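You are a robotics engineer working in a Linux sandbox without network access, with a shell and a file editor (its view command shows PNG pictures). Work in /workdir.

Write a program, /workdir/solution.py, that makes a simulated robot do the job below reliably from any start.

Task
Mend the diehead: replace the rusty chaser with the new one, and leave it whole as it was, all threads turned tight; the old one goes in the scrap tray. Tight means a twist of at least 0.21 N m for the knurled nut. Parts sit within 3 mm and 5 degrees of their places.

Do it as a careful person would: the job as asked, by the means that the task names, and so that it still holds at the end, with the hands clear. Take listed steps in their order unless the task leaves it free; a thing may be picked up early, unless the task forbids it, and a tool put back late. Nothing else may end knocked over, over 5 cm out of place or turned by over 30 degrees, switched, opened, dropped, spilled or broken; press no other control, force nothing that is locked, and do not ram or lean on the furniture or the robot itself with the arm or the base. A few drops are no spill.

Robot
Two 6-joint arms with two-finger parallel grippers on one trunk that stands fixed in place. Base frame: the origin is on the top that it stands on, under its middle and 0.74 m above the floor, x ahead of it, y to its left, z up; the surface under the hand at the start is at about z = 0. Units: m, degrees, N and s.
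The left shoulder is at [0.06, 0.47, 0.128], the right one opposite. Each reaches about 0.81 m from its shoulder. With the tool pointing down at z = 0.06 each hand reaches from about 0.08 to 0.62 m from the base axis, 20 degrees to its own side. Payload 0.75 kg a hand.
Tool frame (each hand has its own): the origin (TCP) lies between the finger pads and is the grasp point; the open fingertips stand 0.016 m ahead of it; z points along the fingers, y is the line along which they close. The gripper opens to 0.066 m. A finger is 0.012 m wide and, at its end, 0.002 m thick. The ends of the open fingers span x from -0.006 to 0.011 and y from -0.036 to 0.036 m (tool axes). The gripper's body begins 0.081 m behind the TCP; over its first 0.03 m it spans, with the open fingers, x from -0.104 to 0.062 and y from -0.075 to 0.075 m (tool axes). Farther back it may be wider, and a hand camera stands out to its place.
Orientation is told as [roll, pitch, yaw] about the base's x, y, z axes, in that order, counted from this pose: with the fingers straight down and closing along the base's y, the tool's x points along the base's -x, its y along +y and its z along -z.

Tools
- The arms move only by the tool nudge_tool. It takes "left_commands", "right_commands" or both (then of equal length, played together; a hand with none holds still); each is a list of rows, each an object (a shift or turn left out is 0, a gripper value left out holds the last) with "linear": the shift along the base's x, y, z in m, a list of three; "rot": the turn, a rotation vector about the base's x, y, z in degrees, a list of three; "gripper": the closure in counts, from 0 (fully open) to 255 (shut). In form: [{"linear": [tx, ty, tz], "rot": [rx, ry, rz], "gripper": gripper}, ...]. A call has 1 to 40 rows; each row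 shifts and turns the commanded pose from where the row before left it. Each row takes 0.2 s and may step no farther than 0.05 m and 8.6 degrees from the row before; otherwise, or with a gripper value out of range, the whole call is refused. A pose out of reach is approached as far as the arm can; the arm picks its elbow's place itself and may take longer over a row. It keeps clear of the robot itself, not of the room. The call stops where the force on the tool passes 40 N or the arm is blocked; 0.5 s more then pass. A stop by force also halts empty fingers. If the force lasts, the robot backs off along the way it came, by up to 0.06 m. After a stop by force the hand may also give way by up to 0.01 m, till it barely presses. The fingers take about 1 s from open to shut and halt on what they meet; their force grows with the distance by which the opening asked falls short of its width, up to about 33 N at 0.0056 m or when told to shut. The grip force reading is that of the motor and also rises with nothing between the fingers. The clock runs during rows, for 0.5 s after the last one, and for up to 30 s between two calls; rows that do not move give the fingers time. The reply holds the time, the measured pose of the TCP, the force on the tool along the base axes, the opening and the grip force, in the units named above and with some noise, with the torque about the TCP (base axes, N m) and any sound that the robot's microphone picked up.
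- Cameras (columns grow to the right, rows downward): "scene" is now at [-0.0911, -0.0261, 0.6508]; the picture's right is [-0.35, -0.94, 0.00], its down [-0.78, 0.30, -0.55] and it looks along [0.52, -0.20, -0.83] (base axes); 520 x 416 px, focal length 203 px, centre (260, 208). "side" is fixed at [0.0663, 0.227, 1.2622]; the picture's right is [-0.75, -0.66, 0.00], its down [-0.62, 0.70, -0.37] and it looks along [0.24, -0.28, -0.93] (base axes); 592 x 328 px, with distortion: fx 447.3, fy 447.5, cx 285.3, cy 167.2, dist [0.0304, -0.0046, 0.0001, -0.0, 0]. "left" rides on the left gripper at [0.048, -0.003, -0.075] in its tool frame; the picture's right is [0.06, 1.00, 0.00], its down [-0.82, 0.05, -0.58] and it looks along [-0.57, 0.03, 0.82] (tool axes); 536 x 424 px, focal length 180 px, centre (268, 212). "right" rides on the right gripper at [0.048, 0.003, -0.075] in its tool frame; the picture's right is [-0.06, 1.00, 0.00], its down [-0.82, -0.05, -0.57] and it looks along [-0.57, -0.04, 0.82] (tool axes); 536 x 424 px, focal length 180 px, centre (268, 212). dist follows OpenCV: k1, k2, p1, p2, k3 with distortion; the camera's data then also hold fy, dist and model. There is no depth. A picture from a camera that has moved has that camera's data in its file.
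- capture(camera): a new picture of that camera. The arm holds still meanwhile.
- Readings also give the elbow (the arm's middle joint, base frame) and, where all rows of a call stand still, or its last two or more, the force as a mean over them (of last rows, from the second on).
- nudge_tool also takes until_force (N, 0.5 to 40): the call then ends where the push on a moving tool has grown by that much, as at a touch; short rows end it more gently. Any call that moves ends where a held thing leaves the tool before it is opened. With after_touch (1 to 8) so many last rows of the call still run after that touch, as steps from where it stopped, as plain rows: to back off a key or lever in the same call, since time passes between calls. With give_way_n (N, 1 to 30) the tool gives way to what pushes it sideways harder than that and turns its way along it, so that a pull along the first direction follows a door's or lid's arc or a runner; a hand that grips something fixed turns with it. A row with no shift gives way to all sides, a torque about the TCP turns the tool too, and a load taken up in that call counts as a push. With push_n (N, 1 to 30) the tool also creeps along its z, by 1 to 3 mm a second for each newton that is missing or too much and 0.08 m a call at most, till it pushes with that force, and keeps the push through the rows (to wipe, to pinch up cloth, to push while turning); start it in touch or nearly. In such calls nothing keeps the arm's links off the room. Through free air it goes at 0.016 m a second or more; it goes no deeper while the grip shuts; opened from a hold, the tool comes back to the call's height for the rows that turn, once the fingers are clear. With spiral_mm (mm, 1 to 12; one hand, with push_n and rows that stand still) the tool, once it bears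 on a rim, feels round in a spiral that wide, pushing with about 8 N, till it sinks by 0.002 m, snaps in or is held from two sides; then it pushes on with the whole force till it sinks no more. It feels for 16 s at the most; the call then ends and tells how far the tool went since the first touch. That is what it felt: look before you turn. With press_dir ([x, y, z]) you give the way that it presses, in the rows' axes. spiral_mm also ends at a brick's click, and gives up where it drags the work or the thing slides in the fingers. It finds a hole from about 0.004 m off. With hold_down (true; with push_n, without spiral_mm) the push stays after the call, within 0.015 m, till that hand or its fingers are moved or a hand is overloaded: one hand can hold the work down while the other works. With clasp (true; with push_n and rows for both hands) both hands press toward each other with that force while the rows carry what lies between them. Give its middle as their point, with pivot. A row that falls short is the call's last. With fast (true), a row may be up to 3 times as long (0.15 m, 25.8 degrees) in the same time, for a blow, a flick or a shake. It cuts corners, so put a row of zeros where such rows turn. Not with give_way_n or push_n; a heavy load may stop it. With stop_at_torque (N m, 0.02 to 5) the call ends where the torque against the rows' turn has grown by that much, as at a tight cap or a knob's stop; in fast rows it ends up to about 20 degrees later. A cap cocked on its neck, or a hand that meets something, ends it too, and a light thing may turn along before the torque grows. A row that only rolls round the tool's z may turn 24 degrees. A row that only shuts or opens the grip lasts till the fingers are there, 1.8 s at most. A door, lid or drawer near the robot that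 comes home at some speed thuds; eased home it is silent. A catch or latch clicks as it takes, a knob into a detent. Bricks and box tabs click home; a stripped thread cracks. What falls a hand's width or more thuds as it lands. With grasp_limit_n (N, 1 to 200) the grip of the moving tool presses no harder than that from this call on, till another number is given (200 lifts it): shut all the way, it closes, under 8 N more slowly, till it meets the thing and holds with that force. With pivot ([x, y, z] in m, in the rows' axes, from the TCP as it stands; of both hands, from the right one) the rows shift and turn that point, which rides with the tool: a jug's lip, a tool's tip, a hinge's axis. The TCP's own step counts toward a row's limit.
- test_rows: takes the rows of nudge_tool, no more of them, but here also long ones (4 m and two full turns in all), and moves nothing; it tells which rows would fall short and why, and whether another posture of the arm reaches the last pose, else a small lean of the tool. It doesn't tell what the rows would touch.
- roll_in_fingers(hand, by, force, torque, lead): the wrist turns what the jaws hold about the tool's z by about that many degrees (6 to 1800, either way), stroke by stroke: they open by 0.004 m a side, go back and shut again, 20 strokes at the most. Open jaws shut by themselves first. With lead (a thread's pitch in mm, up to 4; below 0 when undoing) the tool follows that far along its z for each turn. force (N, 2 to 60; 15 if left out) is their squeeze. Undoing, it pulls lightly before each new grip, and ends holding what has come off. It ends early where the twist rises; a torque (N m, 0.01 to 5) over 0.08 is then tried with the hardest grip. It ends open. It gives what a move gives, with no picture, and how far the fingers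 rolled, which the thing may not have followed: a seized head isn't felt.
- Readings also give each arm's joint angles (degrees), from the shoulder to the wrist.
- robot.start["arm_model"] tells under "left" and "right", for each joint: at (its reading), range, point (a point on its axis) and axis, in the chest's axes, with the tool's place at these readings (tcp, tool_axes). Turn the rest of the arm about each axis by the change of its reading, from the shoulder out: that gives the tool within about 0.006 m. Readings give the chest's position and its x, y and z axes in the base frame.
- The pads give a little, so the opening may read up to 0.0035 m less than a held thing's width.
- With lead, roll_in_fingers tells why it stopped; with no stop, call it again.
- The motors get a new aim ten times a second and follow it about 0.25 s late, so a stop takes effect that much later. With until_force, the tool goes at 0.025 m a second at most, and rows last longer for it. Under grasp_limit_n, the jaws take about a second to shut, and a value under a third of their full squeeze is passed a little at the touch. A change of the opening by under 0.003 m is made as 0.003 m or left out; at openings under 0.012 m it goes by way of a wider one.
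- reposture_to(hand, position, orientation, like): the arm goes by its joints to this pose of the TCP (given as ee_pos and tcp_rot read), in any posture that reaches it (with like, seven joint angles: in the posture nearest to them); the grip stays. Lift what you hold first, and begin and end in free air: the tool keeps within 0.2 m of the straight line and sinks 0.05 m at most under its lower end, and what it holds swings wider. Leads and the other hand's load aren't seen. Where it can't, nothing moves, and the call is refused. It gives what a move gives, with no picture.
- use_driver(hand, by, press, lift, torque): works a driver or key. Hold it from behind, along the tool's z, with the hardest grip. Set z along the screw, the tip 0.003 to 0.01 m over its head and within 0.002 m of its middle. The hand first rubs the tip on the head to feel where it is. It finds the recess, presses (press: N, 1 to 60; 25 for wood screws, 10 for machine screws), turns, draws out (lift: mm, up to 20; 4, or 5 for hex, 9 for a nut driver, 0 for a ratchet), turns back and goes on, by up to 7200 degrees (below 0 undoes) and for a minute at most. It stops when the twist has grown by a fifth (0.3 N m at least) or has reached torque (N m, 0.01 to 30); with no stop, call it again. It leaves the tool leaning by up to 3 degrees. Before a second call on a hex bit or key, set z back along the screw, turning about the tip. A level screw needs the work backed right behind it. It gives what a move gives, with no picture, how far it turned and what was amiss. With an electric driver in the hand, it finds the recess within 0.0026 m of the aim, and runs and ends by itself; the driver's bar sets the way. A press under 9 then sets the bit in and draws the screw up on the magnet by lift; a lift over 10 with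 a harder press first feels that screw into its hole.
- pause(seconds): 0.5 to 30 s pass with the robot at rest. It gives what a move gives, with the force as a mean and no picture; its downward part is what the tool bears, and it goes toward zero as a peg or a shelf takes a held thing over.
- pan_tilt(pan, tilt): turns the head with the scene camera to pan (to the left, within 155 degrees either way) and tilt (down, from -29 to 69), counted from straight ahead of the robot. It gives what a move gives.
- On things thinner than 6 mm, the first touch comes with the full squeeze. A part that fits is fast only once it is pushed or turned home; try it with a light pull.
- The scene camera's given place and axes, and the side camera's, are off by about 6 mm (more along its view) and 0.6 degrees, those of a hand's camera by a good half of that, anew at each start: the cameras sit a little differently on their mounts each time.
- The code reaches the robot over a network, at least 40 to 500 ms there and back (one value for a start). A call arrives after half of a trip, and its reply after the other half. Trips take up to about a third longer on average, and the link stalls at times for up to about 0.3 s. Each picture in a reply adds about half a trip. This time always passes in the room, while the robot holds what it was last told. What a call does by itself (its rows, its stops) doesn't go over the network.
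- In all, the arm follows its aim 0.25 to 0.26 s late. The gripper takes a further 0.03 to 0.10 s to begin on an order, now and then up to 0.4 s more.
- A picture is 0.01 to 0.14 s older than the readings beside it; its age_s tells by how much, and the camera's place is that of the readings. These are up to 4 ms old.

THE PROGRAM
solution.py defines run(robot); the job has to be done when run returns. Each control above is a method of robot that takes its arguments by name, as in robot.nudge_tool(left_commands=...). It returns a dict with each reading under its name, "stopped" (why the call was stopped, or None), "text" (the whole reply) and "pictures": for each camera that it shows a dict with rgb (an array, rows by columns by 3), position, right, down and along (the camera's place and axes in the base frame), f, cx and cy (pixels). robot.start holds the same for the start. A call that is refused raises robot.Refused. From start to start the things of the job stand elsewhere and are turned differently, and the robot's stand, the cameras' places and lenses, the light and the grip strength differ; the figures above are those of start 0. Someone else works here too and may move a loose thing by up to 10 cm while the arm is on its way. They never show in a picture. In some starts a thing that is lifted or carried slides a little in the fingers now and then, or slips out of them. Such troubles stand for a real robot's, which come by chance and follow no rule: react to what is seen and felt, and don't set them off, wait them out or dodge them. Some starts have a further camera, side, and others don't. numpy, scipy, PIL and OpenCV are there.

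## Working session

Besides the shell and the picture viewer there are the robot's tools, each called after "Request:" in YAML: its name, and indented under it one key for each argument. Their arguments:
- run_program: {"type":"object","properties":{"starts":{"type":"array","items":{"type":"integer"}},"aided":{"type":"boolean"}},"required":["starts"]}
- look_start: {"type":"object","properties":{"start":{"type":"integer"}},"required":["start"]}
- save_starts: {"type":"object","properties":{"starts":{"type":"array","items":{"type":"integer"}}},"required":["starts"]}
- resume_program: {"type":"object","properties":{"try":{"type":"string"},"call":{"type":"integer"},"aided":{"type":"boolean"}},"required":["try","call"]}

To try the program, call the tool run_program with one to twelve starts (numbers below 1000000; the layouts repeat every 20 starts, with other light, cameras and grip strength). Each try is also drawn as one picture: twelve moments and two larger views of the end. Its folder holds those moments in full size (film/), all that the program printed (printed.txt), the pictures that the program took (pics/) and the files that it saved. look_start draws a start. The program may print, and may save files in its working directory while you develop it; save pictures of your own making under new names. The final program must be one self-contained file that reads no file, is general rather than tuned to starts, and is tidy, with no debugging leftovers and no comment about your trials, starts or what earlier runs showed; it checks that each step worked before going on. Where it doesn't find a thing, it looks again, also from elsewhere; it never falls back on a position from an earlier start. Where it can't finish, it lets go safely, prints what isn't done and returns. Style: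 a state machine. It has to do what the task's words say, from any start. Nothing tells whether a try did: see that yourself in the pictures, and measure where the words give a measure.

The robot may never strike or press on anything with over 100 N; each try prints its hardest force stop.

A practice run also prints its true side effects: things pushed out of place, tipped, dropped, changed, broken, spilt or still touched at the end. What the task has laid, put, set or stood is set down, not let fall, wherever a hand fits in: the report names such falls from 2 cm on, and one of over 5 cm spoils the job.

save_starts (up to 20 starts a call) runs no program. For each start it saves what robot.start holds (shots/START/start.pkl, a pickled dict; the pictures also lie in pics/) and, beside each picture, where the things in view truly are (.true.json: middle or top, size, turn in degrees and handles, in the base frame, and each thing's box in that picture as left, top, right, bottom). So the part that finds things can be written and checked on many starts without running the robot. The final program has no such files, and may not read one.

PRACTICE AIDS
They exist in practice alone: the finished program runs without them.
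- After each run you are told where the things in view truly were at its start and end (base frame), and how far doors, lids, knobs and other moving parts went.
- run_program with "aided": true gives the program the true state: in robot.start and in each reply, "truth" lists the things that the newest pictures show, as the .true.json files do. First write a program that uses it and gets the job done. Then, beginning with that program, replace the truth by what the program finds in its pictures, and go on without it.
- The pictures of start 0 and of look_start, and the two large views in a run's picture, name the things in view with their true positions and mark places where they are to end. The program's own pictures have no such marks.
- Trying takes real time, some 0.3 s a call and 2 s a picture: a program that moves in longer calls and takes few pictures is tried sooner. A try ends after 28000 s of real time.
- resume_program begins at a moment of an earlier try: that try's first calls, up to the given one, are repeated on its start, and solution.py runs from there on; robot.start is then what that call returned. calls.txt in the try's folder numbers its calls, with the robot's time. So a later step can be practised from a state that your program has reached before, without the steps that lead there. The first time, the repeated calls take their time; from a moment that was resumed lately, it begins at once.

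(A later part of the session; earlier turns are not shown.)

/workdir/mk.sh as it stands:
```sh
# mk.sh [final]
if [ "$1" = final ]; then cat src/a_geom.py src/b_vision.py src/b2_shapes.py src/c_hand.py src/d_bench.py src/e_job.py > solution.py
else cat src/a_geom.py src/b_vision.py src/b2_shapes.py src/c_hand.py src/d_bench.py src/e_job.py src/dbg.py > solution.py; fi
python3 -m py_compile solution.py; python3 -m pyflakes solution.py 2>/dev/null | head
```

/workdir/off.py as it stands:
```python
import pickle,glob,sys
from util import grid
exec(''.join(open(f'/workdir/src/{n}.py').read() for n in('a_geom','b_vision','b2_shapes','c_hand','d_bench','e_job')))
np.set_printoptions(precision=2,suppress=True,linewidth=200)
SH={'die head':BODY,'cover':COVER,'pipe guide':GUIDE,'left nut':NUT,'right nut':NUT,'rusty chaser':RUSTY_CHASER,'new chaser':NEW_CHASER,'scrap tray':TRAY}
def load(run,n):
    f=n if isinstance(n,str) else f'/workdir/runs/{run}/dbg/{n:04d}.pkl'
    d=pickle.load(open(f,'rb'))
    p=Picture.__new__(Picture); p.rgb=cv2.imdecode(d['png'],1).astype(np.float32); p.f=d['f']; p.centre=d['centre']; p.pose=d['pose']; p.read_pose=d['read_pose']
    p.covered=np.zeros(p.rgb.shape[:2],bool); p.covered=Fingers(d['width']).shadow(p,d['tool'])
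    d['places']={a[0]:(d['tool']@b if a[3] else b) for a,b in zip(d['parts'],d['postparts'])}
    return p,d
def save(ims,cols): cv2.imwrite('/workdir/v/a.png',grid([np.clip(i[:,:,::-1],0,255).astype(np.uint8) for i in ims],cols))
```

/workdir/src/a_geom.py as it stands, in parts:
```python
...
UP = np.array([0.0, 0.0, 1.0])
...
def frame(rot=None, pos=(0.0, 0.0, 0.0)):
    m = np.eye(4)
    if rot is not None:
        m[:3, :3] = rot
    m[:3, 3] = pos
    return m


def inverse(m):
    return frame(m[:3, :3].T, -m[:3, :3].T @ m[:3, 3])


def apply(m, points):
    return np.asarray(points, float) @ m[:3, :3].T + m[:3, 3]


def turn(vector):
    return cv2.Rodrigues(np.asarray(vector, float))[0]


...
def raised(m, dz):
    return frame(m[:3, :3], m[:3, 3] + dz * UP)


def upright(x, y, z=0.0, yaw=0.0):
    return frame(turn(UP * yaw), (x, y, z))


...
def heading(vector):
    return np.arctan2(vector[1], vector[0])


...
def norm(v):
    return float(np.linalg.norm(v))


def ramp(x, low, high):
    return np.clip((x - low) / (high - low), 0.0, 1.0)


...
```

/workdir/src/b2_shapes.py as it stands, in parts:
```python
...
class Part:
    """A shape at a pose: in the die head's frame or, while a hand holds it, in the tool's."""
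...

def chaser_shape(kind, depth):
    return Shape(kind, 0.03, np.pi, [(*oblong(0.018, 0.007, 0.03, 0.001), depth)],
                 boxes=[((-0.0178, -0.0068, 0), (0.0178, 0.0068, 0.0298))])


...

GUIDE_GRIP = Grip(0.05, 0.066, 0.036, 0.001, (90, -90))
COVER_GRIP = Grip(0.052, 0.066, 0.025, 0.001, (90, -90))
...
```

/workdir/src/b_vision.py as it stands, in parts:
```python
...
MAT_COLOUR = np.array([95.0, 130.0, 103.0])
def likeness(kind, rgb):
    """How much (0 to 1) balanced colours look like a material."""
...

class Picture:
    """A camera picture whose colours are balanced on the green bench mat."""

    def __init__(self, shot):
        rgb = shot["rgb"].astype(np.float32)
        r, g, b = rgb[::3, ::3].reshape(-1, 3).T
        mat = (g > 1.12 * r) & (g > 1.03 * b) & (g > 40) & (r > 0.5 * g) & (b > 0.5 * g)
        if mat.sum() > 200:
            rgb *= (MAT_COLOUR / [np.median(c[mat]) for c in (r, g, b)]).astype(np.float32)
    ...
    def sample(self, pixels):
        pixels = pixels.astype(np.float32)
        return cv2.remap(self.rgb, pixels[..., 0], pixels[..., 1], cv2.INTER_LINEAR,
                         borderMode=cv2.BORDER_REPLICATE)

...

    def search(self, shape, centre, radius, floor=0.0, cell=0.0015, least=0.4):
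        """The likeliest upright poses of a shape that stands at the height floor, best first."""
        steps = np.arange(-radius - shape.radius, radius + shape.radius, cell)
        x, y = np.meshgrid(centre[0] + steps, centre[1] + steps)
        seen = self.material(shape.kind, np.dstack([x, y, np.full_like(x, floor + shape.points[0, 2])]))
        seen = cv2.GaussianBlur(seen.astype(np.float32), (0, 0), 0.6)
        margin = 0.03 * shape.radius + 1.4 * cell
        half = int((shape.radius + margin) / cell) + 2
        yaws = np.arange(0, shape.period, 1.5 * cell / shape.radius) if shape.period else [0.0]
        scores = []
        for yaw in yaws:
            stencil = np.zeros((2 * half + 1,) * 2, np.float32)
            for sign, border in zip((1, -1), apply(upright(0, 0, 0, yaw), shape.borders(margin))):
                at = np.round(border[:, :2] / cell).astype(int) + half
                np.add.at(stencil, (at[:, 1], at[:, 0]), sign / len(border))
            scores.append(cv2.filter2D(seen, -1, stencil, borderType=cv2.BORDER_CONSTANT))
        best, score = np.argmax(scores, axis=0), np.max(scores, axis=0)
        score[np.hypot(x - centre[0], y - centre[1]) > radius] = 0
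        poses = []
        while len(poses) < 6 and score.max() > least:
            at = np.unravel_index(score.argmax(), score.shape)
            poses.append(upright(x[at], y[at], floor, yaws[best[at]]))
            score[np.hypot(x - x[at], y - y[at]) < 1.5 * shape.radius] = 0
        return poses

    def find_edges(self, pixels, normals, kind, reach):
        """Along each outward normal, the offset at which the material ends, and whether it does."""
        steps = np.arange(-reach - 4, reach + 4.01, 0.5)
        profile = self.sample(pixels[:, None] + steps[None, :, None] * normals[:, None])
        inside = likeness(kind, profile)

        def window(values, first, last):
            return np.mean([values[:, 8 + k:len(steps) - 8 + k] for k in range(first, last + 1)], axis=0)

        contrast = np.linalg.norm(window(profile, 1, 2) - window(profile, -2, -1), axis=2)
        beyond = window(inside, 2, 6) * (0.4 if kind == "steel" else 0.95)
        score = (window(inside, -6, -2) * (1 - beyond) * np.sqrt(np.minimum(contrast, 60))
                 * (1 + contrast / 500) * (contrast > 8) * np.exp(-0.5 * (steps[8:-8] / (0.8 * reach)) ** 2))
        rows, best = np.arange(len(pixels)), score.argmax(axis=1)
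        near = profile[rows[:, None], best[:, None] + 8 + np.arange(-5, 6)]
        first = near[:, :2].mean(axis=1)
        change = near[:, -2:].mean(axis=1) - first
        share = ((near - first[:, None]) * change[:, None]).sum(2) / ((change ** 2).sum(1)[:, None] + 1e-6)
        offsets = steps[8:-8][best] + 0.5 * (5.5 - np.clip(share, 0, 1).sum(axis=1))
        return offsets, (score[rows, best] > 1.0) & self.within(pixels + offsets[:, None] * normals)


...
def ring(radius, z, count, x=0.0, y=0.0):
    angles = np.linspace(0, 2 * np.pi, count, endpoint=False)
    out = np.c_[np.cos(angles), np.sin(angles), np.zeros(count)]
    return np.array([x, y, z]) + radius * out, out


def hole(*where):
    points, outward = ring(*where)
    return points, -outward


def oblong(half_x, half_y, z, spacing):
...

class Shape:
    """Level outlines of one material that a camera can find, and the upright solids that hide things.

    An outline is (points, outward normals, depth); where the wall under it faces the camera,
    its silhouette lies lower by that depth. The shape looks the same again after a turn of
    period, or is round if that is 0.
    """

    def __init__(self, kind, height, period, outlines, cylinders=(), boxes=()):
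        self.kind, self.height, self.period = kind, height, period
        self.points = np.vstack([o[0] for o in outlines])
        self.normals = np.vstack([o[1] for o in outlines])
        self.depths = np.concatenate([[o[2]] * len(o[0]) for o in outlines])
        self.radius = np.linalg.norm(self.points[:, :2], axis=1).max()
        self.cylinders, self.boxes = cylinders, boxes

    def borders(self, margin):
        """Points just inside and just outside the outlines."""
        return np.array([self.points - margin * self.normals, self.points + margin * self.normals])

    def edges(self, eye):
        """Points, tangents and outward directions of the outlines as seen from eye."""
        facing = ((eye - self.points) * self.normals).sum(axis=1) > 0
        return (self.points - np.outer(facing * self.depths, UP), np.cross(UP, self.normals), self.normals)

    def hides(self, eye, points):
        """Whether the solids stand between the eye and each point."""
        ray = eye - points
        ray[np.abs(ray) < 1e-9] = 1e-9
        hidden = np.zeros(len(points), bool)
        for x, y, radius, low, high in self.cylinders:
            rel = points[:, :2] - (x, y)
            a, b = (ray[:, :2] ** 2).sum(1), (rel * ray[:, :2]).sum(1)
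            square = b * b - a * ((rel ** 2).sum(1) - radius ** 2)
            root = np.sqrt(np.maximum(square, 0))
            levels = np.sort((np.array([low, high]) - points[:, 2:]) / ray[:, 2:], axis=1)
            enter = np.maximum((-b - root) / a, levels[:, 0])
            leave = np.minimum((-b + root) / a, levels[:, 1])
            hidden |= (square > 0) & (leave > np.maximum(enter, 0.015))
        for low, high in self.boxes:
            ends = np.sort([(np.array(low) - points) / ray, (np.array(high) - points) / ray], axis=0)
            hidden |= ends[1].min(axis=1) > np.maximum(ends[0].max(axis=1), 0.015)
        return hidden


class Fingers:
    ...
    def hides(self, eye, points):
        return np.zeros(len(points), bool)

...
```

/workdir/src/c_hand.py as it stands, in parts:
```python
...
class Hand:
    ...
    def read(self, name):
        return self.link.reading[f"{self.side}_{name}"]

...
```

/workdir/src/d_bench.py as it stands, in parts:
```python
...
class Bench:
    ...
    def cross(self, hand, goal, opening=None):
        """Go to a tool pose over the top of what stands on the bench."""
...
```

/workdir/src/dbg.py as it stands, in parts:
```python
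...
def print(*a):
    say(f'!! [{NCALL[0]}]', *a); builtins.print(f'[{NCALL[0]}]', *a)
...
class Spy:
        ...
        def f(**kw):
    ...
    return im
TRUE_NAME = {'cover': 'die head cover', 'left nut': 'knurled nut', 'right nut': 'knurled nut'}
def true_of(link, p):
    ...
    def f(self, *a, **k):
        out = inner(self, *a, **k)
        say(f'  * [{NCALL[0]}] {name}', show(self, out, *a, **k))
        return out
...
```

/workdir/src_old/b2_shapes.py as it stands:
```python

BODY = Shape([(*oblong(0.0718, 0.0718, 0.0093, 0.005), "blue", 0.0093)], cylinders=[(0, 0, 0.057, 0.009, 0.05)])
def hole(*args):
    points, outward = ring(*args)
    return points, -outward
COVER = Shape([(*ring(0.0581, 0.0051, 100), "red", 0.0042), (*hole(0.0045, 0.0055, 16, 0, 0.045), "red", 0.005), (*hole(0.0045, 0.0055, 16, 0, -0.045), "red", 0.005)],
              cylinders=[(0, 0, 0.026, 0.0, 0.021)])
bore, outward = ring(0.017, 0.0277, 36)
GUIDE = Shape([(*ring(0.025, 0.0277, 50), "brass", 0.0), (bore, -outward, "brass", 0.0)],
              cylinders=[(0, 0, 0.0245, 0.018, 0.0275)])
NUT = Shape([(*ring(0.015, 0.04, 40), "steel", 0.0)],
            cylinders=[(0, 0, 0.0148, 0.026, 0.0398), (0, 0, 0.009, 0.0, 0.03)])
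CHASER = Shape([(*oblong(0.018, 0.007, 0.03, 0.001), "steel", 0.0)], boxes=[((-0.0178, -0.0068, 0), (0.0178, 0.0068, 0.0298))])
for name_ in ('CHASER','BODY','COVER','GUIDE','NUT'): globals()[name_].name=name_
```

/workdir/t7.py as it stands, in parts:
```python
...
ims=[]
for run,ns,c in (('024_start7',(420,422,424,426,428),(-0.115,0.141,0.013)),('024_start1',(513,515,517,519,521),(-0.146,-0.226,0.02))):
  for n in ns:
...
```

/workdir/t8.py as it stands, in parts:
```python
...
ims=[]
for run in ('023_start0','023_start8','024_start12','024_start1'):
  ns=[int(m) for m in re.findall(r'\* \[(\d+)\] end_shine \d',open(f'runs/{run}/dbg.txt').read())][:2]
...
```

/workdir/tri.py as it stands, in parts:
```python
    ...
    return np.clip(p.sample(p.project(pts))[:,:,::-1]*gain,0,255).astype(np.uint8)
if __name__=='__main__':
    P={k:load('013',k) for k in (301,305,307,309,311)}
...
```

```bash
cd /workdir && cp -r src src_v1 && python3 - <<'E'
s=open('src/b_vision.py').read()
a=s.index("class Picture:"); b=s.index("    def search(")
new='''def sample(image, pixels):
    pixels = pixels.astype(np.float32)
    return cv2.remap(image, pixels[..., 0], pixels[..., 1], cv2.INTER_LINEAR, borderMode=cv2.BORDER_REPLICATE)


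class Picture:
    """A camera picture whose colours are balanced on the green bench mat."""

    def __init__(self, shot):
        rgb = shot["rgb"].astype(np.float32)
        r, g, b = rgb[::3, ::3].reshape(-1, 3).T
        mat = (g > 1.12 * r) & (g > 1.03 * b) & (g > 40) & (r > 0.5 * g) & (b > 0.5 * g)
        if mat.sum() > 200:
            rgb *= (MAT_COLOUR / [np.median(c[mat]) for c in (r, g, b)]).astype(np.float32)
        self.rgb = rgb
        self.f = shot["f"]
        self.centre = np.array([shot["cx"], shot["cy"]]) - 0.5
        axes = np.array([shot["right"], shot["down"], shot["along"]]).T
        self.read_pose = frame(Rotation.from_matrix(axes).as_matrix(), shot["position"])
        self.pose = self.read_pose
        self.covered = np.zeros(rgb.shape[:2], bool)

    def project(self, points):
        local = (np.asarray(points) - self.pose[:3, 3]) @ self.pose[:3, :3]
        return self.f * local[..., :2] / np.maximum(local[..., 2:], 1e-3) + self.centre

    def within(self, pixels, margin=4):
        return ((pixels > margin) & (pixels < np.array(self.rgb.shape[1::-1]) - 1 - margin)).all(-1)

    def shows(self, pixels):
        """Whether the pixels lie in the picture and clear of the fingers."""
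        shown = self.within(pixels)
        at = np.round(pixels[shown]).astype(int)
        shown[shown] = ~self.covered[at[:, 1], at[:, 0]]
        return shown

    def material(self, kind, points):
        """How much each point of a grid looks like a material; 0 where it is out of sight."""
        pixels = self.project(points)
        return likeness(kind, sample(self.rgb, pixels)) * self.shows(pixels)

    def fitness(self, shape, pose, margin):
        """How clearly (up to 1) the shape's material ends at its outline, if it stands at pose."""
        inside, outside = self.material(shape.kind, apply(pose, shape.borders(margin))).mean(axis=1)
        return inside - outside

    def silhouette(self, corners):
        """Mask of the pixels that the convex body with these corners covers."""
        mask = np.zeros(self.covered.shape, np.uint8)
        pixels = np.round(np.clip(self.project(corners), -999, 1999)).astype(np.int32)
        return cv2.fillConvexPoly(mask, cv2.convexHull(pixels), 1)

    def clues(self, kind, known):
        """For each pixel: 1 if it shows a material, -1 if not, and 0 if a finger or a known part accounts for it."""
        explained = np.zeros(self.covered.shape, bool)
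        for part in sorted(known, key=lambda part: part.pose[2, 3]):
            for corners in part.shape.corners:
                mask = self.silhouette(apply(part.pose, corners))
                if part.shape.kind == kind:
                    explained |= cv2.dilate(mask, np.ones((5, 5), np.uint8)) > 0
                elif part.shape is COVER:
                    explained &= mask == 0
        clues = 2 * likeness(kind, self.rgb) - 1
        clues = np.where(explained, np.minimum(clues, 0), clues) * ~self.covered
        return np.pad(clues[1:-1, 1:-1], 1).astype(np.float32)

    def sets_off(self, shape, pose, clues):
        """Whether none of the shape's material borders on its silhouette, if it is at pose."""
        solid = self.silhouette(apply(pose, np.vstack(shape.corners)))
        distance = cv2.distanceTransform(1 - solid, cv2.DIST_L2, 3)
        band = (distance > 2) & (distance < 5)
        return band.any() and np.maximum(clues[band], 0).mean() < 0.12

'''
s=s[:a]+new+s[b:]
s=s.replace("profile = self.sample(pixels[:, None] + steps","profile = sample(self.rgb, pixels[:, None] + steps")
a=s.index("class Shape:"); b=s.index("    def hides(self, eye, points):\n        \"\"\"Whether the solids")
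new='''class Shape:
    """Upright solids of one material, with a bore through the middle, and their level outlines.

    An outline is (points, outward normals, depth). Where the wall under it faces the camera, its
    silhouette lies lower by that depth, or is of no use if that is nan. The shape looks the same
    again after a turn of period, or is round if that is 0.
    """

    def __init__(self, kind, period, outlines, cylinders=(), boxes=(), bore=0.0):
        self.kind, self.period, self.cylinders, self.boxes, self.bore = kind, period, cylinders, boxes, bore
        self.points = np.vstack([o[0] for o in outlines])
        self.normals = np.vstack([o[1] for o in outlines])
        self.depths = np.concatenate([np.broadcast_to(o[2], len(o[0])) for o in outlines])
        self.corners = [np.array(list(product(*zip(low, high)))) for low, high in boxes]
        self.corners += [np.vstack([ring(radius, z, 24, x, y)[0] for z in (low, high)])
                         for x, y, radius, low, high in cylinders]
        self.radius = np.linalg.norm(self.points[:, :2], axis=1).max()
        self.height = np.vstack(self.corners)[:, 2].max()
        self.middle = upright(0, 0, self.height / 2)

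    def borders(self, margin):
        """Points just inside and just outside the outlines."""
        return np.array([self.points - margin * self.normals, self.points + margin * self.normals])

    def edges(self, eye):
        """Points, tangents and outward directions of the outlines as seen from eye."""
        drop = np.where(((eye - self.points) * self.normals).sum(axis=1) > 0, self.depths, 0.0)
        sure = ~np.isnan(drop)
        return (self.points - np.outer(drop, UP))[sure], np.cross(UP, self.normals[sure]), self.normals[sure]

    def distance(self, points):
        """About how far each point lies outside the solids; below 0 if it is inside."""
        x, y, z = np.moveaxis(points, -1, 0)
        apart = [np.maximum(np.hypot(x - a, y - b) - radius, np.maximum(low - z, z - high))
                 for a, b, radius, low, high in self.cylinders]
        apart += [np.maximum(low - points, points - high).max(axis=-1) for low, high in self.boxes]
        nearest = np.min(apart, axis=0)
        return np.maximum(nearest, self.bore - np.hypot(x, y)) if self.bore else nearest

    def skin(self, count):
        """Points spread evenly over the outer surface, and the normals there."""
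        reach = np.array([self.radius, self.radius, self.height / 2]) + 0.001
        points = self.middle[:3, 3] + reach * np.random.default_rng(0).uniform(-1, 1, (100 * count, 3))
        apart = self.distance(points)
        normals = np.stack([(self.distance(points + 1e-7 * e) - apart) / 1e-7 for e in np.eye(3)], axis=1)
        outer = (np.abs(apart) < 0.001) & ((points * normals)[:, :2].sum(axis=1) > -1e-4)
        return (points - apart[:, None] * normals)[outer][:count], normals[outer][:count]

    def resting(self, rot, x, y):
        """The pose with that rotation in which it rests on the bench with its middle over x, y."""
        pose = frame(rot, (x, y, 0.0)) @ inverse(self.middle)
        return raised(pose, -apply(pose, np.vstack(self.corners))[:, 2].min())

'''
s=s[:a]+new+s[b:]
s=s.replace("np.maximum(enter, 0.015)","np.maximum(enter, 0.06)").replace("np.maximum(ends[0].max(axis=1), 0.015)","np.maximum(ends[0].max(axis=1), 0.06)")
open('src/b_vision.py','w').write(s)

s=open('src/b2_shapes.py').read()
a=s.index("def chaser_shape"); b=s.index("GUIDE_GRIP")
new='''def chaser_shape(kind, side_depth, end_depth):
    points, normals = oblong(0.018, 0.007, 0.03, 0.001)
    return Shape(kind, np.pi, [(points, normals, np.where(normals[:, 0] == 0, side_depth, end_depth))],
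                 boxes=[((-0.018, -0.007, 0), (0.018, 0.007, 0.03))])


BODY = Shape("blue", np.pi / 2, [(*oblong(0.0718, 0.0718, 0.0093, 0.005), 0.0093)],
             boxes=[((-0.0718, -0.0718, 0), (0.0718, 0.0718, 0.0093))],
             cylinders=[(0, 0, 0.057, 0.009, 0.046)], bore=0.021)
STUDS = Shape("steel", np.pi, [(*ring(0.004, 0.074, 8, 0, y), 0.0) for y in (0.045, -0.045)],
              cylinders=[(0, y, 0.004, 0.046, 0.074) for y in (0.045, -0.045)]
              + [(x, y, 0.008, 0.009, 0.016) for x, y in product((0.058, -0.058), repeat=2)])
COVER = Shape("red", np.pi, [(*ring(0.0581, 0.0051, 100), 0.0042), (*hole(0.0045, 0.0055, 16, 0, 0.045), 0.005),
                             (*hole(0.0045, 0.0055, 16, 0, -0.045), 0.005)],
              cylinders=[(0, 0, 0.058, 0.0, 0.0055), (0, 0, 0.026, 0.0, 0.021)], bore=0.021)
GUIDE = Shape("brass", 0, [(*ring(0.025, 0.0277, 50), 0.0), (*hole(0.017, 0.0277, 36), 0.0)],
              cylinders=[(0, 0, 0.025, 0.018, 0.028), (0, 0, 0.02, 0.0, 0.028)], bore=0.017)
NUT = Shape("steel", 0, [(*ring(0.015, 0.04, 40), 0.0)],
            cylinders=[(0, 0, 0.0148, 0.026, 0.04), (0, 0, 0.008, 0.0, 0.04)])
TRAY = Shape("yellow", np.pi, [(*oblong(0.065, 0.05, 0.03, 0.005), 0.0)],
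             boxes=[((x - 0.0015, -0.05, 0), (x + 0.0015, 0.05, 0.03)) for x in (0.0635, -0.0635)]
             + [((-0.065, y - 0.0015, 0), (0.065, y + 0.0015, 0.03)) for y in (0.0485, -0.0485)]
             + [((-0.065, -0.05, 0), (0.065, 0.05, 0.004))])
NEW_CHASER, RUSTY_CHASER = chaser_shape("steel", 0.0, np.nan), chaser_shape("rust", 0.03, 0.03)

'''
s=s[:a]+new+s[b:]
open('src/b2_shapes.py','w').write(s)
open('src/b3_search.py','w').write('''

def clearance(points, parts):
    """How far each point lies from the bench and from the parts."""
    apart = points[..., 2]
    for part in parts:
        apart = np.minimum(apart, part.shape.distance(apply(inverse(part.pose), points)))
    return apart


class Survey:
    """Pictures from several sides, in which a fallen part is sought in any pose that the known parts leave it."""

    def __init__(self, shape, pictures, known):
        self.shape, self.known = shape, known
        self.views = [(picture, picture.clues(shape.kind, known)) for picture in pictures]
        points, self.normals = shape.skin(300)
        self.points = points - shape.middle[:3, 3]
        self.random = np.random.default_rng(0)

    def spots(self, centre, radius):
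        """Points where the pictures agree on a patch of the shape's material, best first."""
        steps = np.arange(-radius, radius, 0.005)
        grid = np.stack(np.meshgrid(centre[0] + steps, centre[1] + steps, np.arange(0.01, 0.12, 0.006)), axis=-1)
        grid = grid.reshape(-1, len(steps), 3)
        score = np.zeros(grid.shape[:2])
        for picture, clues in self.views:
            size = self.shape.radius * picture.f / picture.pose[2, 3]
            patch, around = (cv2.GaussianBlur(np.maximum(clues, 0), (0, 0), k * size) for k in (0.4, 1.2))
            pixels = picture.project(grid)
            score += np.minimum(sample(patch - around, pixels), 0.3) * picture.within(pixels)
        room = clearance(grid, self.known)
        score *= (room > 0) & (room < self.shape.height)
        spots = []
        while len(spots) < 5 and score.max() > 0.25:
            spots.append(grid[np.unravel_index(score.argmax(), score.shape)])
            score[np.linalg.norm(grid - spots[-1], axis=-1) < 2 * self.shape.radius] = 0
        return spots

    def evidence(self, rots, points):
        """For each pose, the clues summed over the surface that should show its material, and that surface.

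        Bright metal shows its own colour only where it mirrors what is above it.
        """
        total, area = np.zeros(len(rots)), np.zeros(len(rots))
        rise = rots[:, 2] @ self.normals.T
        for picture, clues in self.views:
            sight = picture.pose[:3, 3] - points.mean(axis=1)
            sight /= np.linalg.norm(sight, axis=1)[:, None]
            weight = np.maximum(np.einsum("ni,nij->nj", sight, rots) @ self.normals.T, 0)
            if self.shape.kind in ("steel", "brass"):
                weight *= ramp(2 * weight * rise - sight[:, 2:], -0.1, 0.3)
            seen = sample(clues, picture.project(points))
            total += (weight * seen).sum(axis=1)
            area += (weight * (seen != 0)).sum(axis=1)
        return total, area

    def refine(self, spot):
        """The pose near a spot that explains the pictures best, and how well (up to 1)."""
        near = [part for part in self.known if norm(part.pose[:2, 3] - spot[:2]) < part.shape.radius + 0.09]
        rots = Rotation.from_quat(self.random.normal(size=(2000, 4))).as_matrix()
        middles = spot + self.random.normal(size=(2000, 3)) * 0.4 * self.shape.radius
        for size in np.geomspace(1, 0.06, 14):
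            points = self.points @ rots.transpose(0, 2, 1) + middles[:, None]
            total, area = self.evidence(rots, points)
            afloat = np.abs(clearance(points, near).min(axis=1))
            score = total / (0.2 * len(self.points) * len(self.views)) - 60 * (1.1 - size) * afloat
            best = np.argsort(-score)[:40]
            pose = frame(rots[best[0]], middles[best[0]]) @ inverse(self.shape.middle)
            fill = total[best[0]] / (area[best[0]] + 0.03 * len(self.points))
            jolt = size * self.random.normal(size=(400, 6)) * (np.arange(400) >= 40)[:, None]
            rots = Rotation.from_rotvec(0.4 * jolt[:, :3]).as_matrix() @ np.tile(rots[best], (10, 1, 1))
            middles = 0.005 * jolt[:, 3:] + np.tile(middles[best], (10, 1))
        return pose, fill, score.max()

    def find(self, centre, radius):
        """The poses near centre in which the pictures show the shape, best first."""
        found = []
        for spot in self.spots(centre, radius):
            pose, fill, score = self.refine(spot)
            apart = np.mean([picture.sets_off(self.shape, pose, clues) for picture, clues in self.views])
            found.append((score, fill, apart, pose))
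        return sorted(found, key=lambda f: -f[0])
''')
E
sed -i 's#src/b2_shapes.py#src/b2_shapes.py src/b3_search.py#g' mk.sh; sed -i "s#'b2_shapes',#'b2_shapes','b3_search',#" off.py
cat > t9.py <<'E'
from off import *
import time
def P(sh,pose):
    p=Part('x',sh); p.pose=pose; return p
base=[P(BODY,np.eye(4)),P(STUDS,np.eye(4)),P(COVER,upright(0,0,0.06))]
def show(run,ns,known,centre,shape=NUT,name='knurled nut',radius=0.16):
    L=[load(run,n) for n in ns]; pics=[l[0] for l in L]; d=L[0][1]
    t0=time.time(); S=Survey(shape,pics,known); F=S.find(centre,radius)
    o=[t['centre'] for t in pickle.load(open(sorted(glob.glob(f'runs/{run}/dbg/*.pkl'))[0],'rb'))['truth'] if t['name']=='die head cover'][0]
    print(run,'%.1fs'%(time.time()-t0),[((np.array(t['centre'])-[o[0],o[1],0])*1000,t['tilt']) for t in d['truth'] if t['name']==name])
    for sc,fill,ap,pose in F: print('   %.2f fill %.2f apart %.1f'%(sc,fill,ap),((pose@shape.middle)[:3,3]*1000).round(),'tilt %.0f head %.0f'%(np.degrees(np.arccos(pose[2,2])),np.degrees(heading(pose[:2,2]))))
    ims=[]; pose=F[0][3]
    for p in pics[:5]:
        u=p.project((pose@shape.middle)[:3,3]); im=cv2.resize(cv2.getRectSubPix(p.rgb,(80,80),(float(u[0]),float(u[1]))),None,fx=3,fy=3,interpolation=cv2.INTER_CUBIC)
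        for c in shape.corners:
            for v in p.project(apply(pose,c)): cv2.circle(im,tuple(np.round((v-u+40)*3-.5).astype(int)),1,(255,0,255),-1)
        ims.append(im)
    return ims+[ims[0]*0]*(5-len(ims))
if __name__=='__main__':
    ims=show('024_start7',(420,422,424,426,428),base,(-0.021,0.127))
    ims+=show('024_start1',(513,515,517,519,521),base+[P(NUT,upright(0,0.045,0.066))],(-0.204,-0.246))
    ims+=show('023_start17',(144,146,149,151,153),base+[P(NUT,upright(0,-0.045,0.066))],(0,0.045))
    save(ims,5)
E
python3 t9.py
```

```text
024_start7 4.5s [(array([-115.,  141.,   13.]), 76), (array([  20., -195.,   20.]), 0)]
   0.87 fill 0.95 apart 0.0 [ 24. 199.  24.] tilt 160 head 50
   0.87 fill 0.95 apart 0.0 [ 17. 208.  23.] tilt 154 head 67
   0.85 fill 0.94 apart 0.0 [-62. 192.  23.] tilt 163 head 130
   0.85 fill 0.94 apart 0.0 [-61. 194.  23.] tilt 162 head 127
   -0.17 fill -0.65 apart 1.0 [ 6. 58. 85.] tilt 68 head 105
024_start1 3.3s [(array([ 0., 45., 86.]), 0), (array([-146., -226.,   20.]), 180)]
   0.68 fill 0.77 apart 1.0 [-145. -227.   21.] tilt 177 head -17
   0.61 fill 0.69 apart 0.2 [ -96. -300.   24.] tilt 141 head -22
   0.61 fill 0.69 apart 0.2 [ -96. -300.   24.] tilt 139 head -23
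   0.58 fill 0.74 apart 0.2 [ -99. -297.   13.] tilt 80 head -62
   0.47 fill 0.63 apart 0.4 [ -84. -303.   19.] tilt 107 head -165
023_start17 5.4s [(array([-2.,  4., 70.]), 145), (array([  0., -45.,  86.]), 0)]
   0.89 fill 0.96 apart 0.0 [ 12. 193.  25.] tilt 142 head 75
   0.40 fill 0.59 apart 1.0 [125.  11.  19.] tilt 104 head 169
   0.40 fill 0.59 apart 1.0 [125.  11.  19.] tilt 103 head 174
   0.33 fill 0.51 apart 1.0 [-2.  3. 69.] tilt 146 head -51
   0.33 fill 0.50 apart 1.0 [-1.  3. 69.] tilt 144 head -46
```

View /workdir/v/a.png

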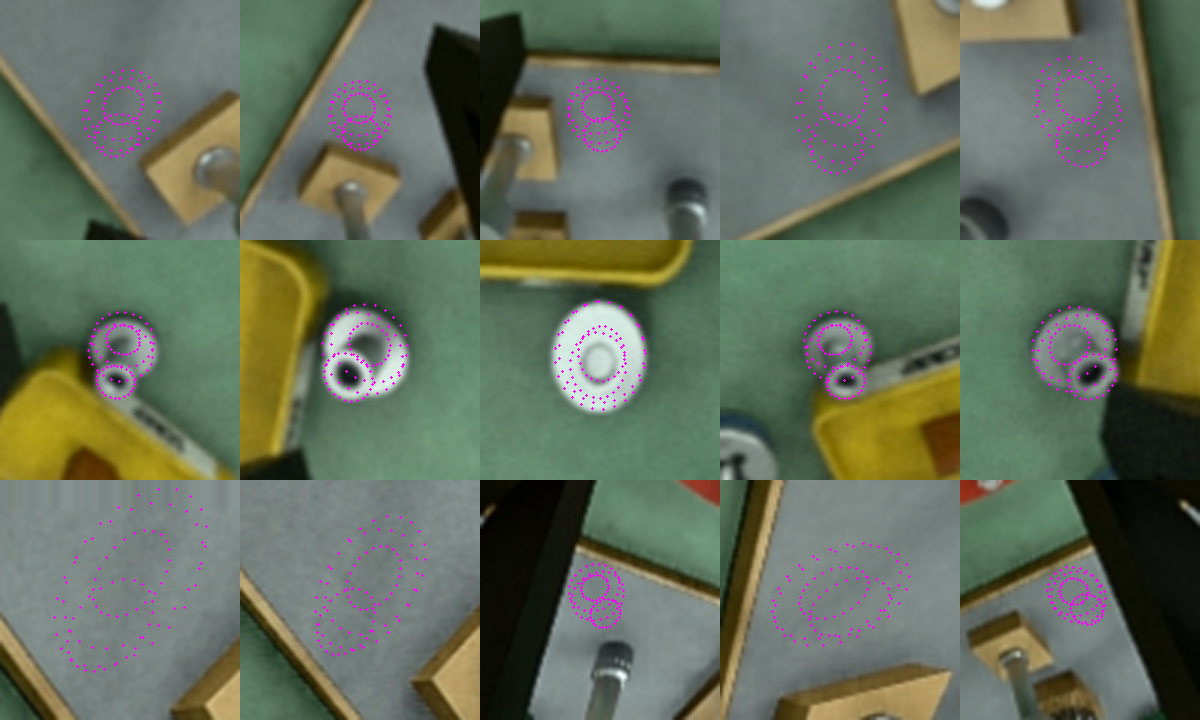

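```bash
cd /workdir && python3 - <<'E'
s=open('src/b_vision.py').read()
a=s.index("    def clues("); b=s.index("    def search(")
new='''    def span(self, shape):
        """About how many pixels long the shape looks."""
        return np.hypot(2 * shape.radius, shape.height) * self.f / self.pose[2, 3]

    def clues(self, shape, known):
        """For each pixel, 1 if it may show the shape and -1 if not; 0 if a finger or a known part accounts for it."""
        explained = np.zeros(self.covered.shape, bool)
        for part in sorted(known, key=lambda part: part.pose[2, 3]):
            for corners in part.shape.corners:
                mask = self.silhouette(apply(part.pose, corners))
                if part.shape.kind == shape.kind:
                    explained |= cv2.dilate(mask, np.ones((5, 5), np.uint8)) > 0
                elif part.shape is COVER:
                    explained &= mask == 0
        clues = 2 * likeness(shape.kind, self.rgb) - 1
        clues = np.where(explained, np.minimum(clues, 0), clues) * ~self.covered
        _, patches, stats, _ = cv2.connectedComponentsWithStats(np.uint8(clues > 0), connectivity=4)
        too_large = stats[patches, cv2.CC_STAT_AREA] > 2 * self.span(shape) ** 2
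        clues[too_large] = np.minimum(clues[too_large], -0.2)
        return np.pad(clues[1:-1, 1:-1], 1).astype(np.float32)

    def sets_off(self, shape, pose):
        """Whether none of the shape's material borders on its silhouette, if it is at pose."""
        solid = self.silhouette(apply(pose, np.vstack(shape.corners)))
        distance = cv2.distanceTransform(1 - solid, cv2.DIST_L2, 3)
        band = (distance > 2) & (distance < 5)
        return band.any() and likeness(shape.kind, self.rgb[band]).mean() < 0.12

'''
s=s[:a]+new+s[b:]
open('src/b_vision.py','w').write(s)
s=open('src/b3_search.py').read()
s=s.replace("picture.clues(shape.kind, known)","picture.clues(shape, known)")
s=s.replace("""            size = self.shape.radius * picture.f / picture.pose[2, 3]
            patch, around = (cv2.GaussianBlur(np.maximum(clues, 0), (0, 0), k * size) for k in (0.4, 1.2))
            pixels = picture.project(grid)
            score += np.minimum(sample(patch - around, pixels), 0.3) * picture.within(pixels)
""","""            blurred = cv2.GaussianBlur(clues, (0, 0), 0.12 * picture.span(self.shape))
            score += np.clip(sample(blurred + 0.8 * (clues != 0), picture.project(grid)), -0.2, 1.2)
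""")
s=s.replace("while len(spots) < 5 and score.max() > 0.25:","while len(spots) < 6 and score.max() > 1.0:")
s=s.replace("< 2 * self.shape.radius] = 0","< self.shape.radius + 0.02] = 0")
s=s.replace("picture.sets_off(self.shape, pose, clues) for picture, clues in self.views","picture.sets_off(self.shape, pose) for picture, _ in self.views")
open('src/b3_search.py','w').write(s)
E
python3 t9.py
```

```text
024_start7 4.0s [(array([-115.,  141.,   13.]), 76), (array([  20., -195.,   20.]), 0)]
   0.32 fill 0.57 apart 1.0 [-112.  140.   14.] tilt 73 head -11
   0.11 fill 0.26 apart 0.0 [-111.  207.   14.] tilt 71 head 13
   -0.02 fill -0.15 apart 0.0 [-67. 299.  21.] tilt 23 head 101
   -0.03 fill -0.17 apart 0.2 [ 10. 266.  21.] tilt 110 head 67
   -0.05 fill -0.18 apart 0.0 [  2. 216.  16.] tilt 64 head -118
   -0.05 fill -0.18 apart 0.0 [-51. 206.  22.] tilt 115 head 123
024_start1 4.0s [(array([ 0., 45., 86.]), 0), (array([-146., -226.,   20.]), 180)]
   0.67 fill 0.75 apart 1.0 [-145. -226.   21.] tilt 179 head 57
   0.32 fill 0.48 apart 0.2 [ -99. -298.   23.] tilt 128 head -26
   0.26 fill 0.41 apart 0.0 [ -88. -304.   22.] tilt 126 head -4
   0.08 fill 0.18 apart 0.0 [ -92. -374.   23.] tilt 119 head -63
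   0.07 fill 0.15 apart 0.0 [ -45. -374.   22.] tilt 119 head -66
   0.07 fill 0.15 apart 0.0 [ -80. -377.   22.] tilt 119 head -66
023_start17 6.5s [(array([-2.,  4., 70.]), 145), (array([  0., -45.,  86.]), 0)]
   0.40 fill 0.60 apart 1.0 [125.  11.  19.] tilt 103 head 169
   0.39 fill 0.53 apart 1.0 [128.  12.  19.] tilt 112 head 157
   0.34 fill 0.52 apart 0.8 [-2.  3. 69.] tilt 145 head -48
   0.29 fill 0.44 apart 0.6 [-2.  3. 70.] tilt 145 head -49
   0.24 fill 0.34 apart 0.4 [ 5. -5. 47.] tilt 20 head 111
   -0.01 fill -0.13 apart 0.2 [-29. 202.  21.] tilt 18 head 102
```

View /workdir/v/a.png

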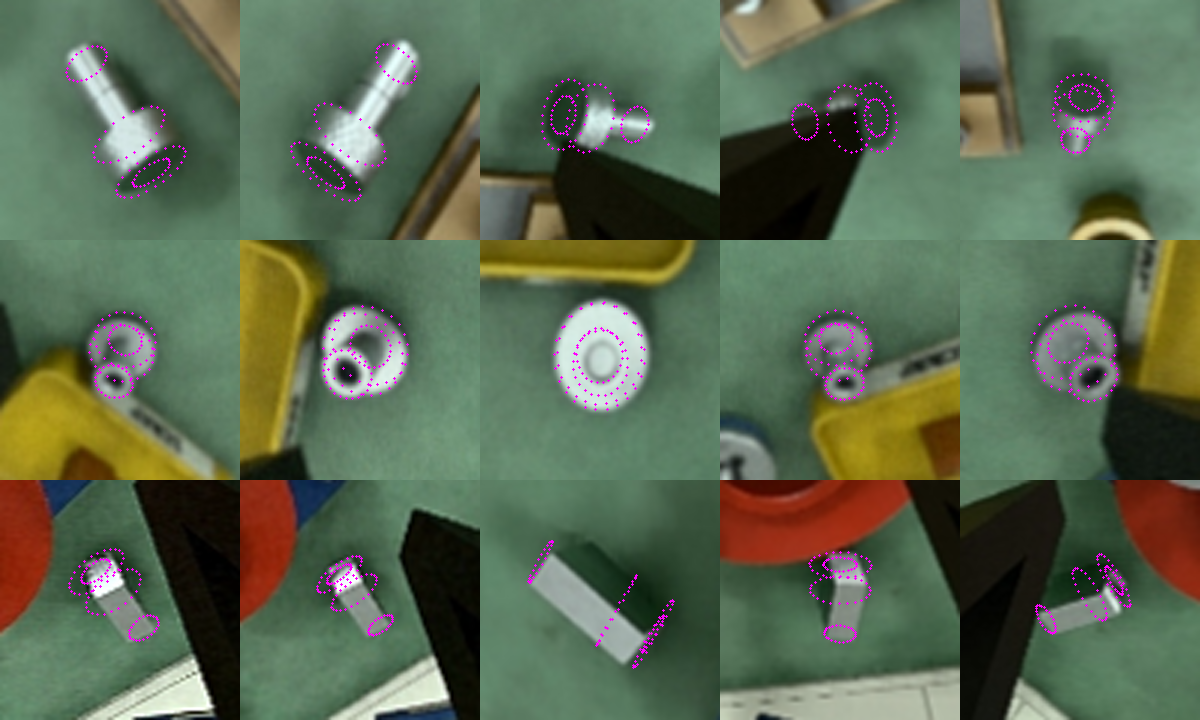

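```bash
cd /workdir && cat > t10.py <<'E'
from t9 import *
L=[load('024_start7',n) for n in (420,422,424,426,428)]
def pose_of(c,tilt,head): return frame(turn((0,0,np.radians(head)))@turn((0,np.radians(tilt),0)),c)@inverse(NUT.middle)
pose=pose_of((-0.115,0.141,0.013),76,-11)
pts,nr=NUT.skin(3000); W=apply(pose,pts); N=nr@pose[:3,:3].T
Z=[];C=[]
for p,d in L:
    v=p.pose[:3,3]-W; v/=np.linalg.norm(v,axis=1)[:,None]; c=(v*N).sum(1); mz=2*c*N[:,2]-v[:,2]
    cl=sample(p.clues(NUT,base),p.project(W)[None])[0]; ok=(c>0.2)&(cl!=0)
    Z+=list(mz[ok]); C+=list(cl[ok])
Z=np.array(Z);C=np.array(C)
print([(round(a,1),round(C[(Z>a)&(Z<a+0.1)].mean(),2)) for a in np.arange(-0.5,1,0.1)])
ims=[]
for p,_ in L[:3]:
    u=p.project((pose@NUT.middle)[:3,3]); im=cv2.resize(cv2.getRectSubPix(p.rgb,(60,60),(float(u[0]),float(u[1]))),None,fx=7,fy=7,interpolation=cv2.INTER_CUBIC)
    im=255*(np.clip(im,0,255)/255)**0.7
    for c in (ring(0.008,0,24)[0],ring(0.0145,0.026,32)[0],ring(0.0145,0.04,32)[0]):
        for v in p.project(apply(pose,c)): cv2.circle(im,tuple(np.round((v-u+30)*7-.5).astype(int)),1,(255,0,255),-1)
    ims.append(im)
save(ims,3)
E
python3 t10.py
```

```text
[(np.float64(-0.5), np.float32(-0.86)), (np.float64(-0.4), np.float32(-0.66)), (np.float64(-0.3), np.float32(-0.52)), (np.float64(-0.2), np.float32(-0.41)), (np.float64(-0.1), np.float32(-0.29)), (np.float64(-0.0), np.float32(-0.1)), (np.float64(0.1), np.float32(-0.05)), (np.float64(0.2), np.float32(0.28)), (np.float64(0.3), np.float32(0.5)), (np.float64(0.4), np.float32(0.45)), (np.float64(0.5), np.float32(0.45)), (np.float64(0.6), np.float32(0.64)), (np.float64(0.7), np.float32(0.95)), (np.float64(0.8), np.float32(1.0)), (np.float64(0.9), np.float32(nan))]/workdir/t10.py:12: RuntimeWarning: Mean of empty slice.
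  print([(round(a,1),round(C[(Z>a)&(Z<a+0.1)].mean(),2)) for a in np.arange(-0.5,1,0.1)])
numpy/_core/_methods.py:144: RuntimeWarning: invalid value encountered in divide
  ret = ret.dtype.type(ret / rcount)
```

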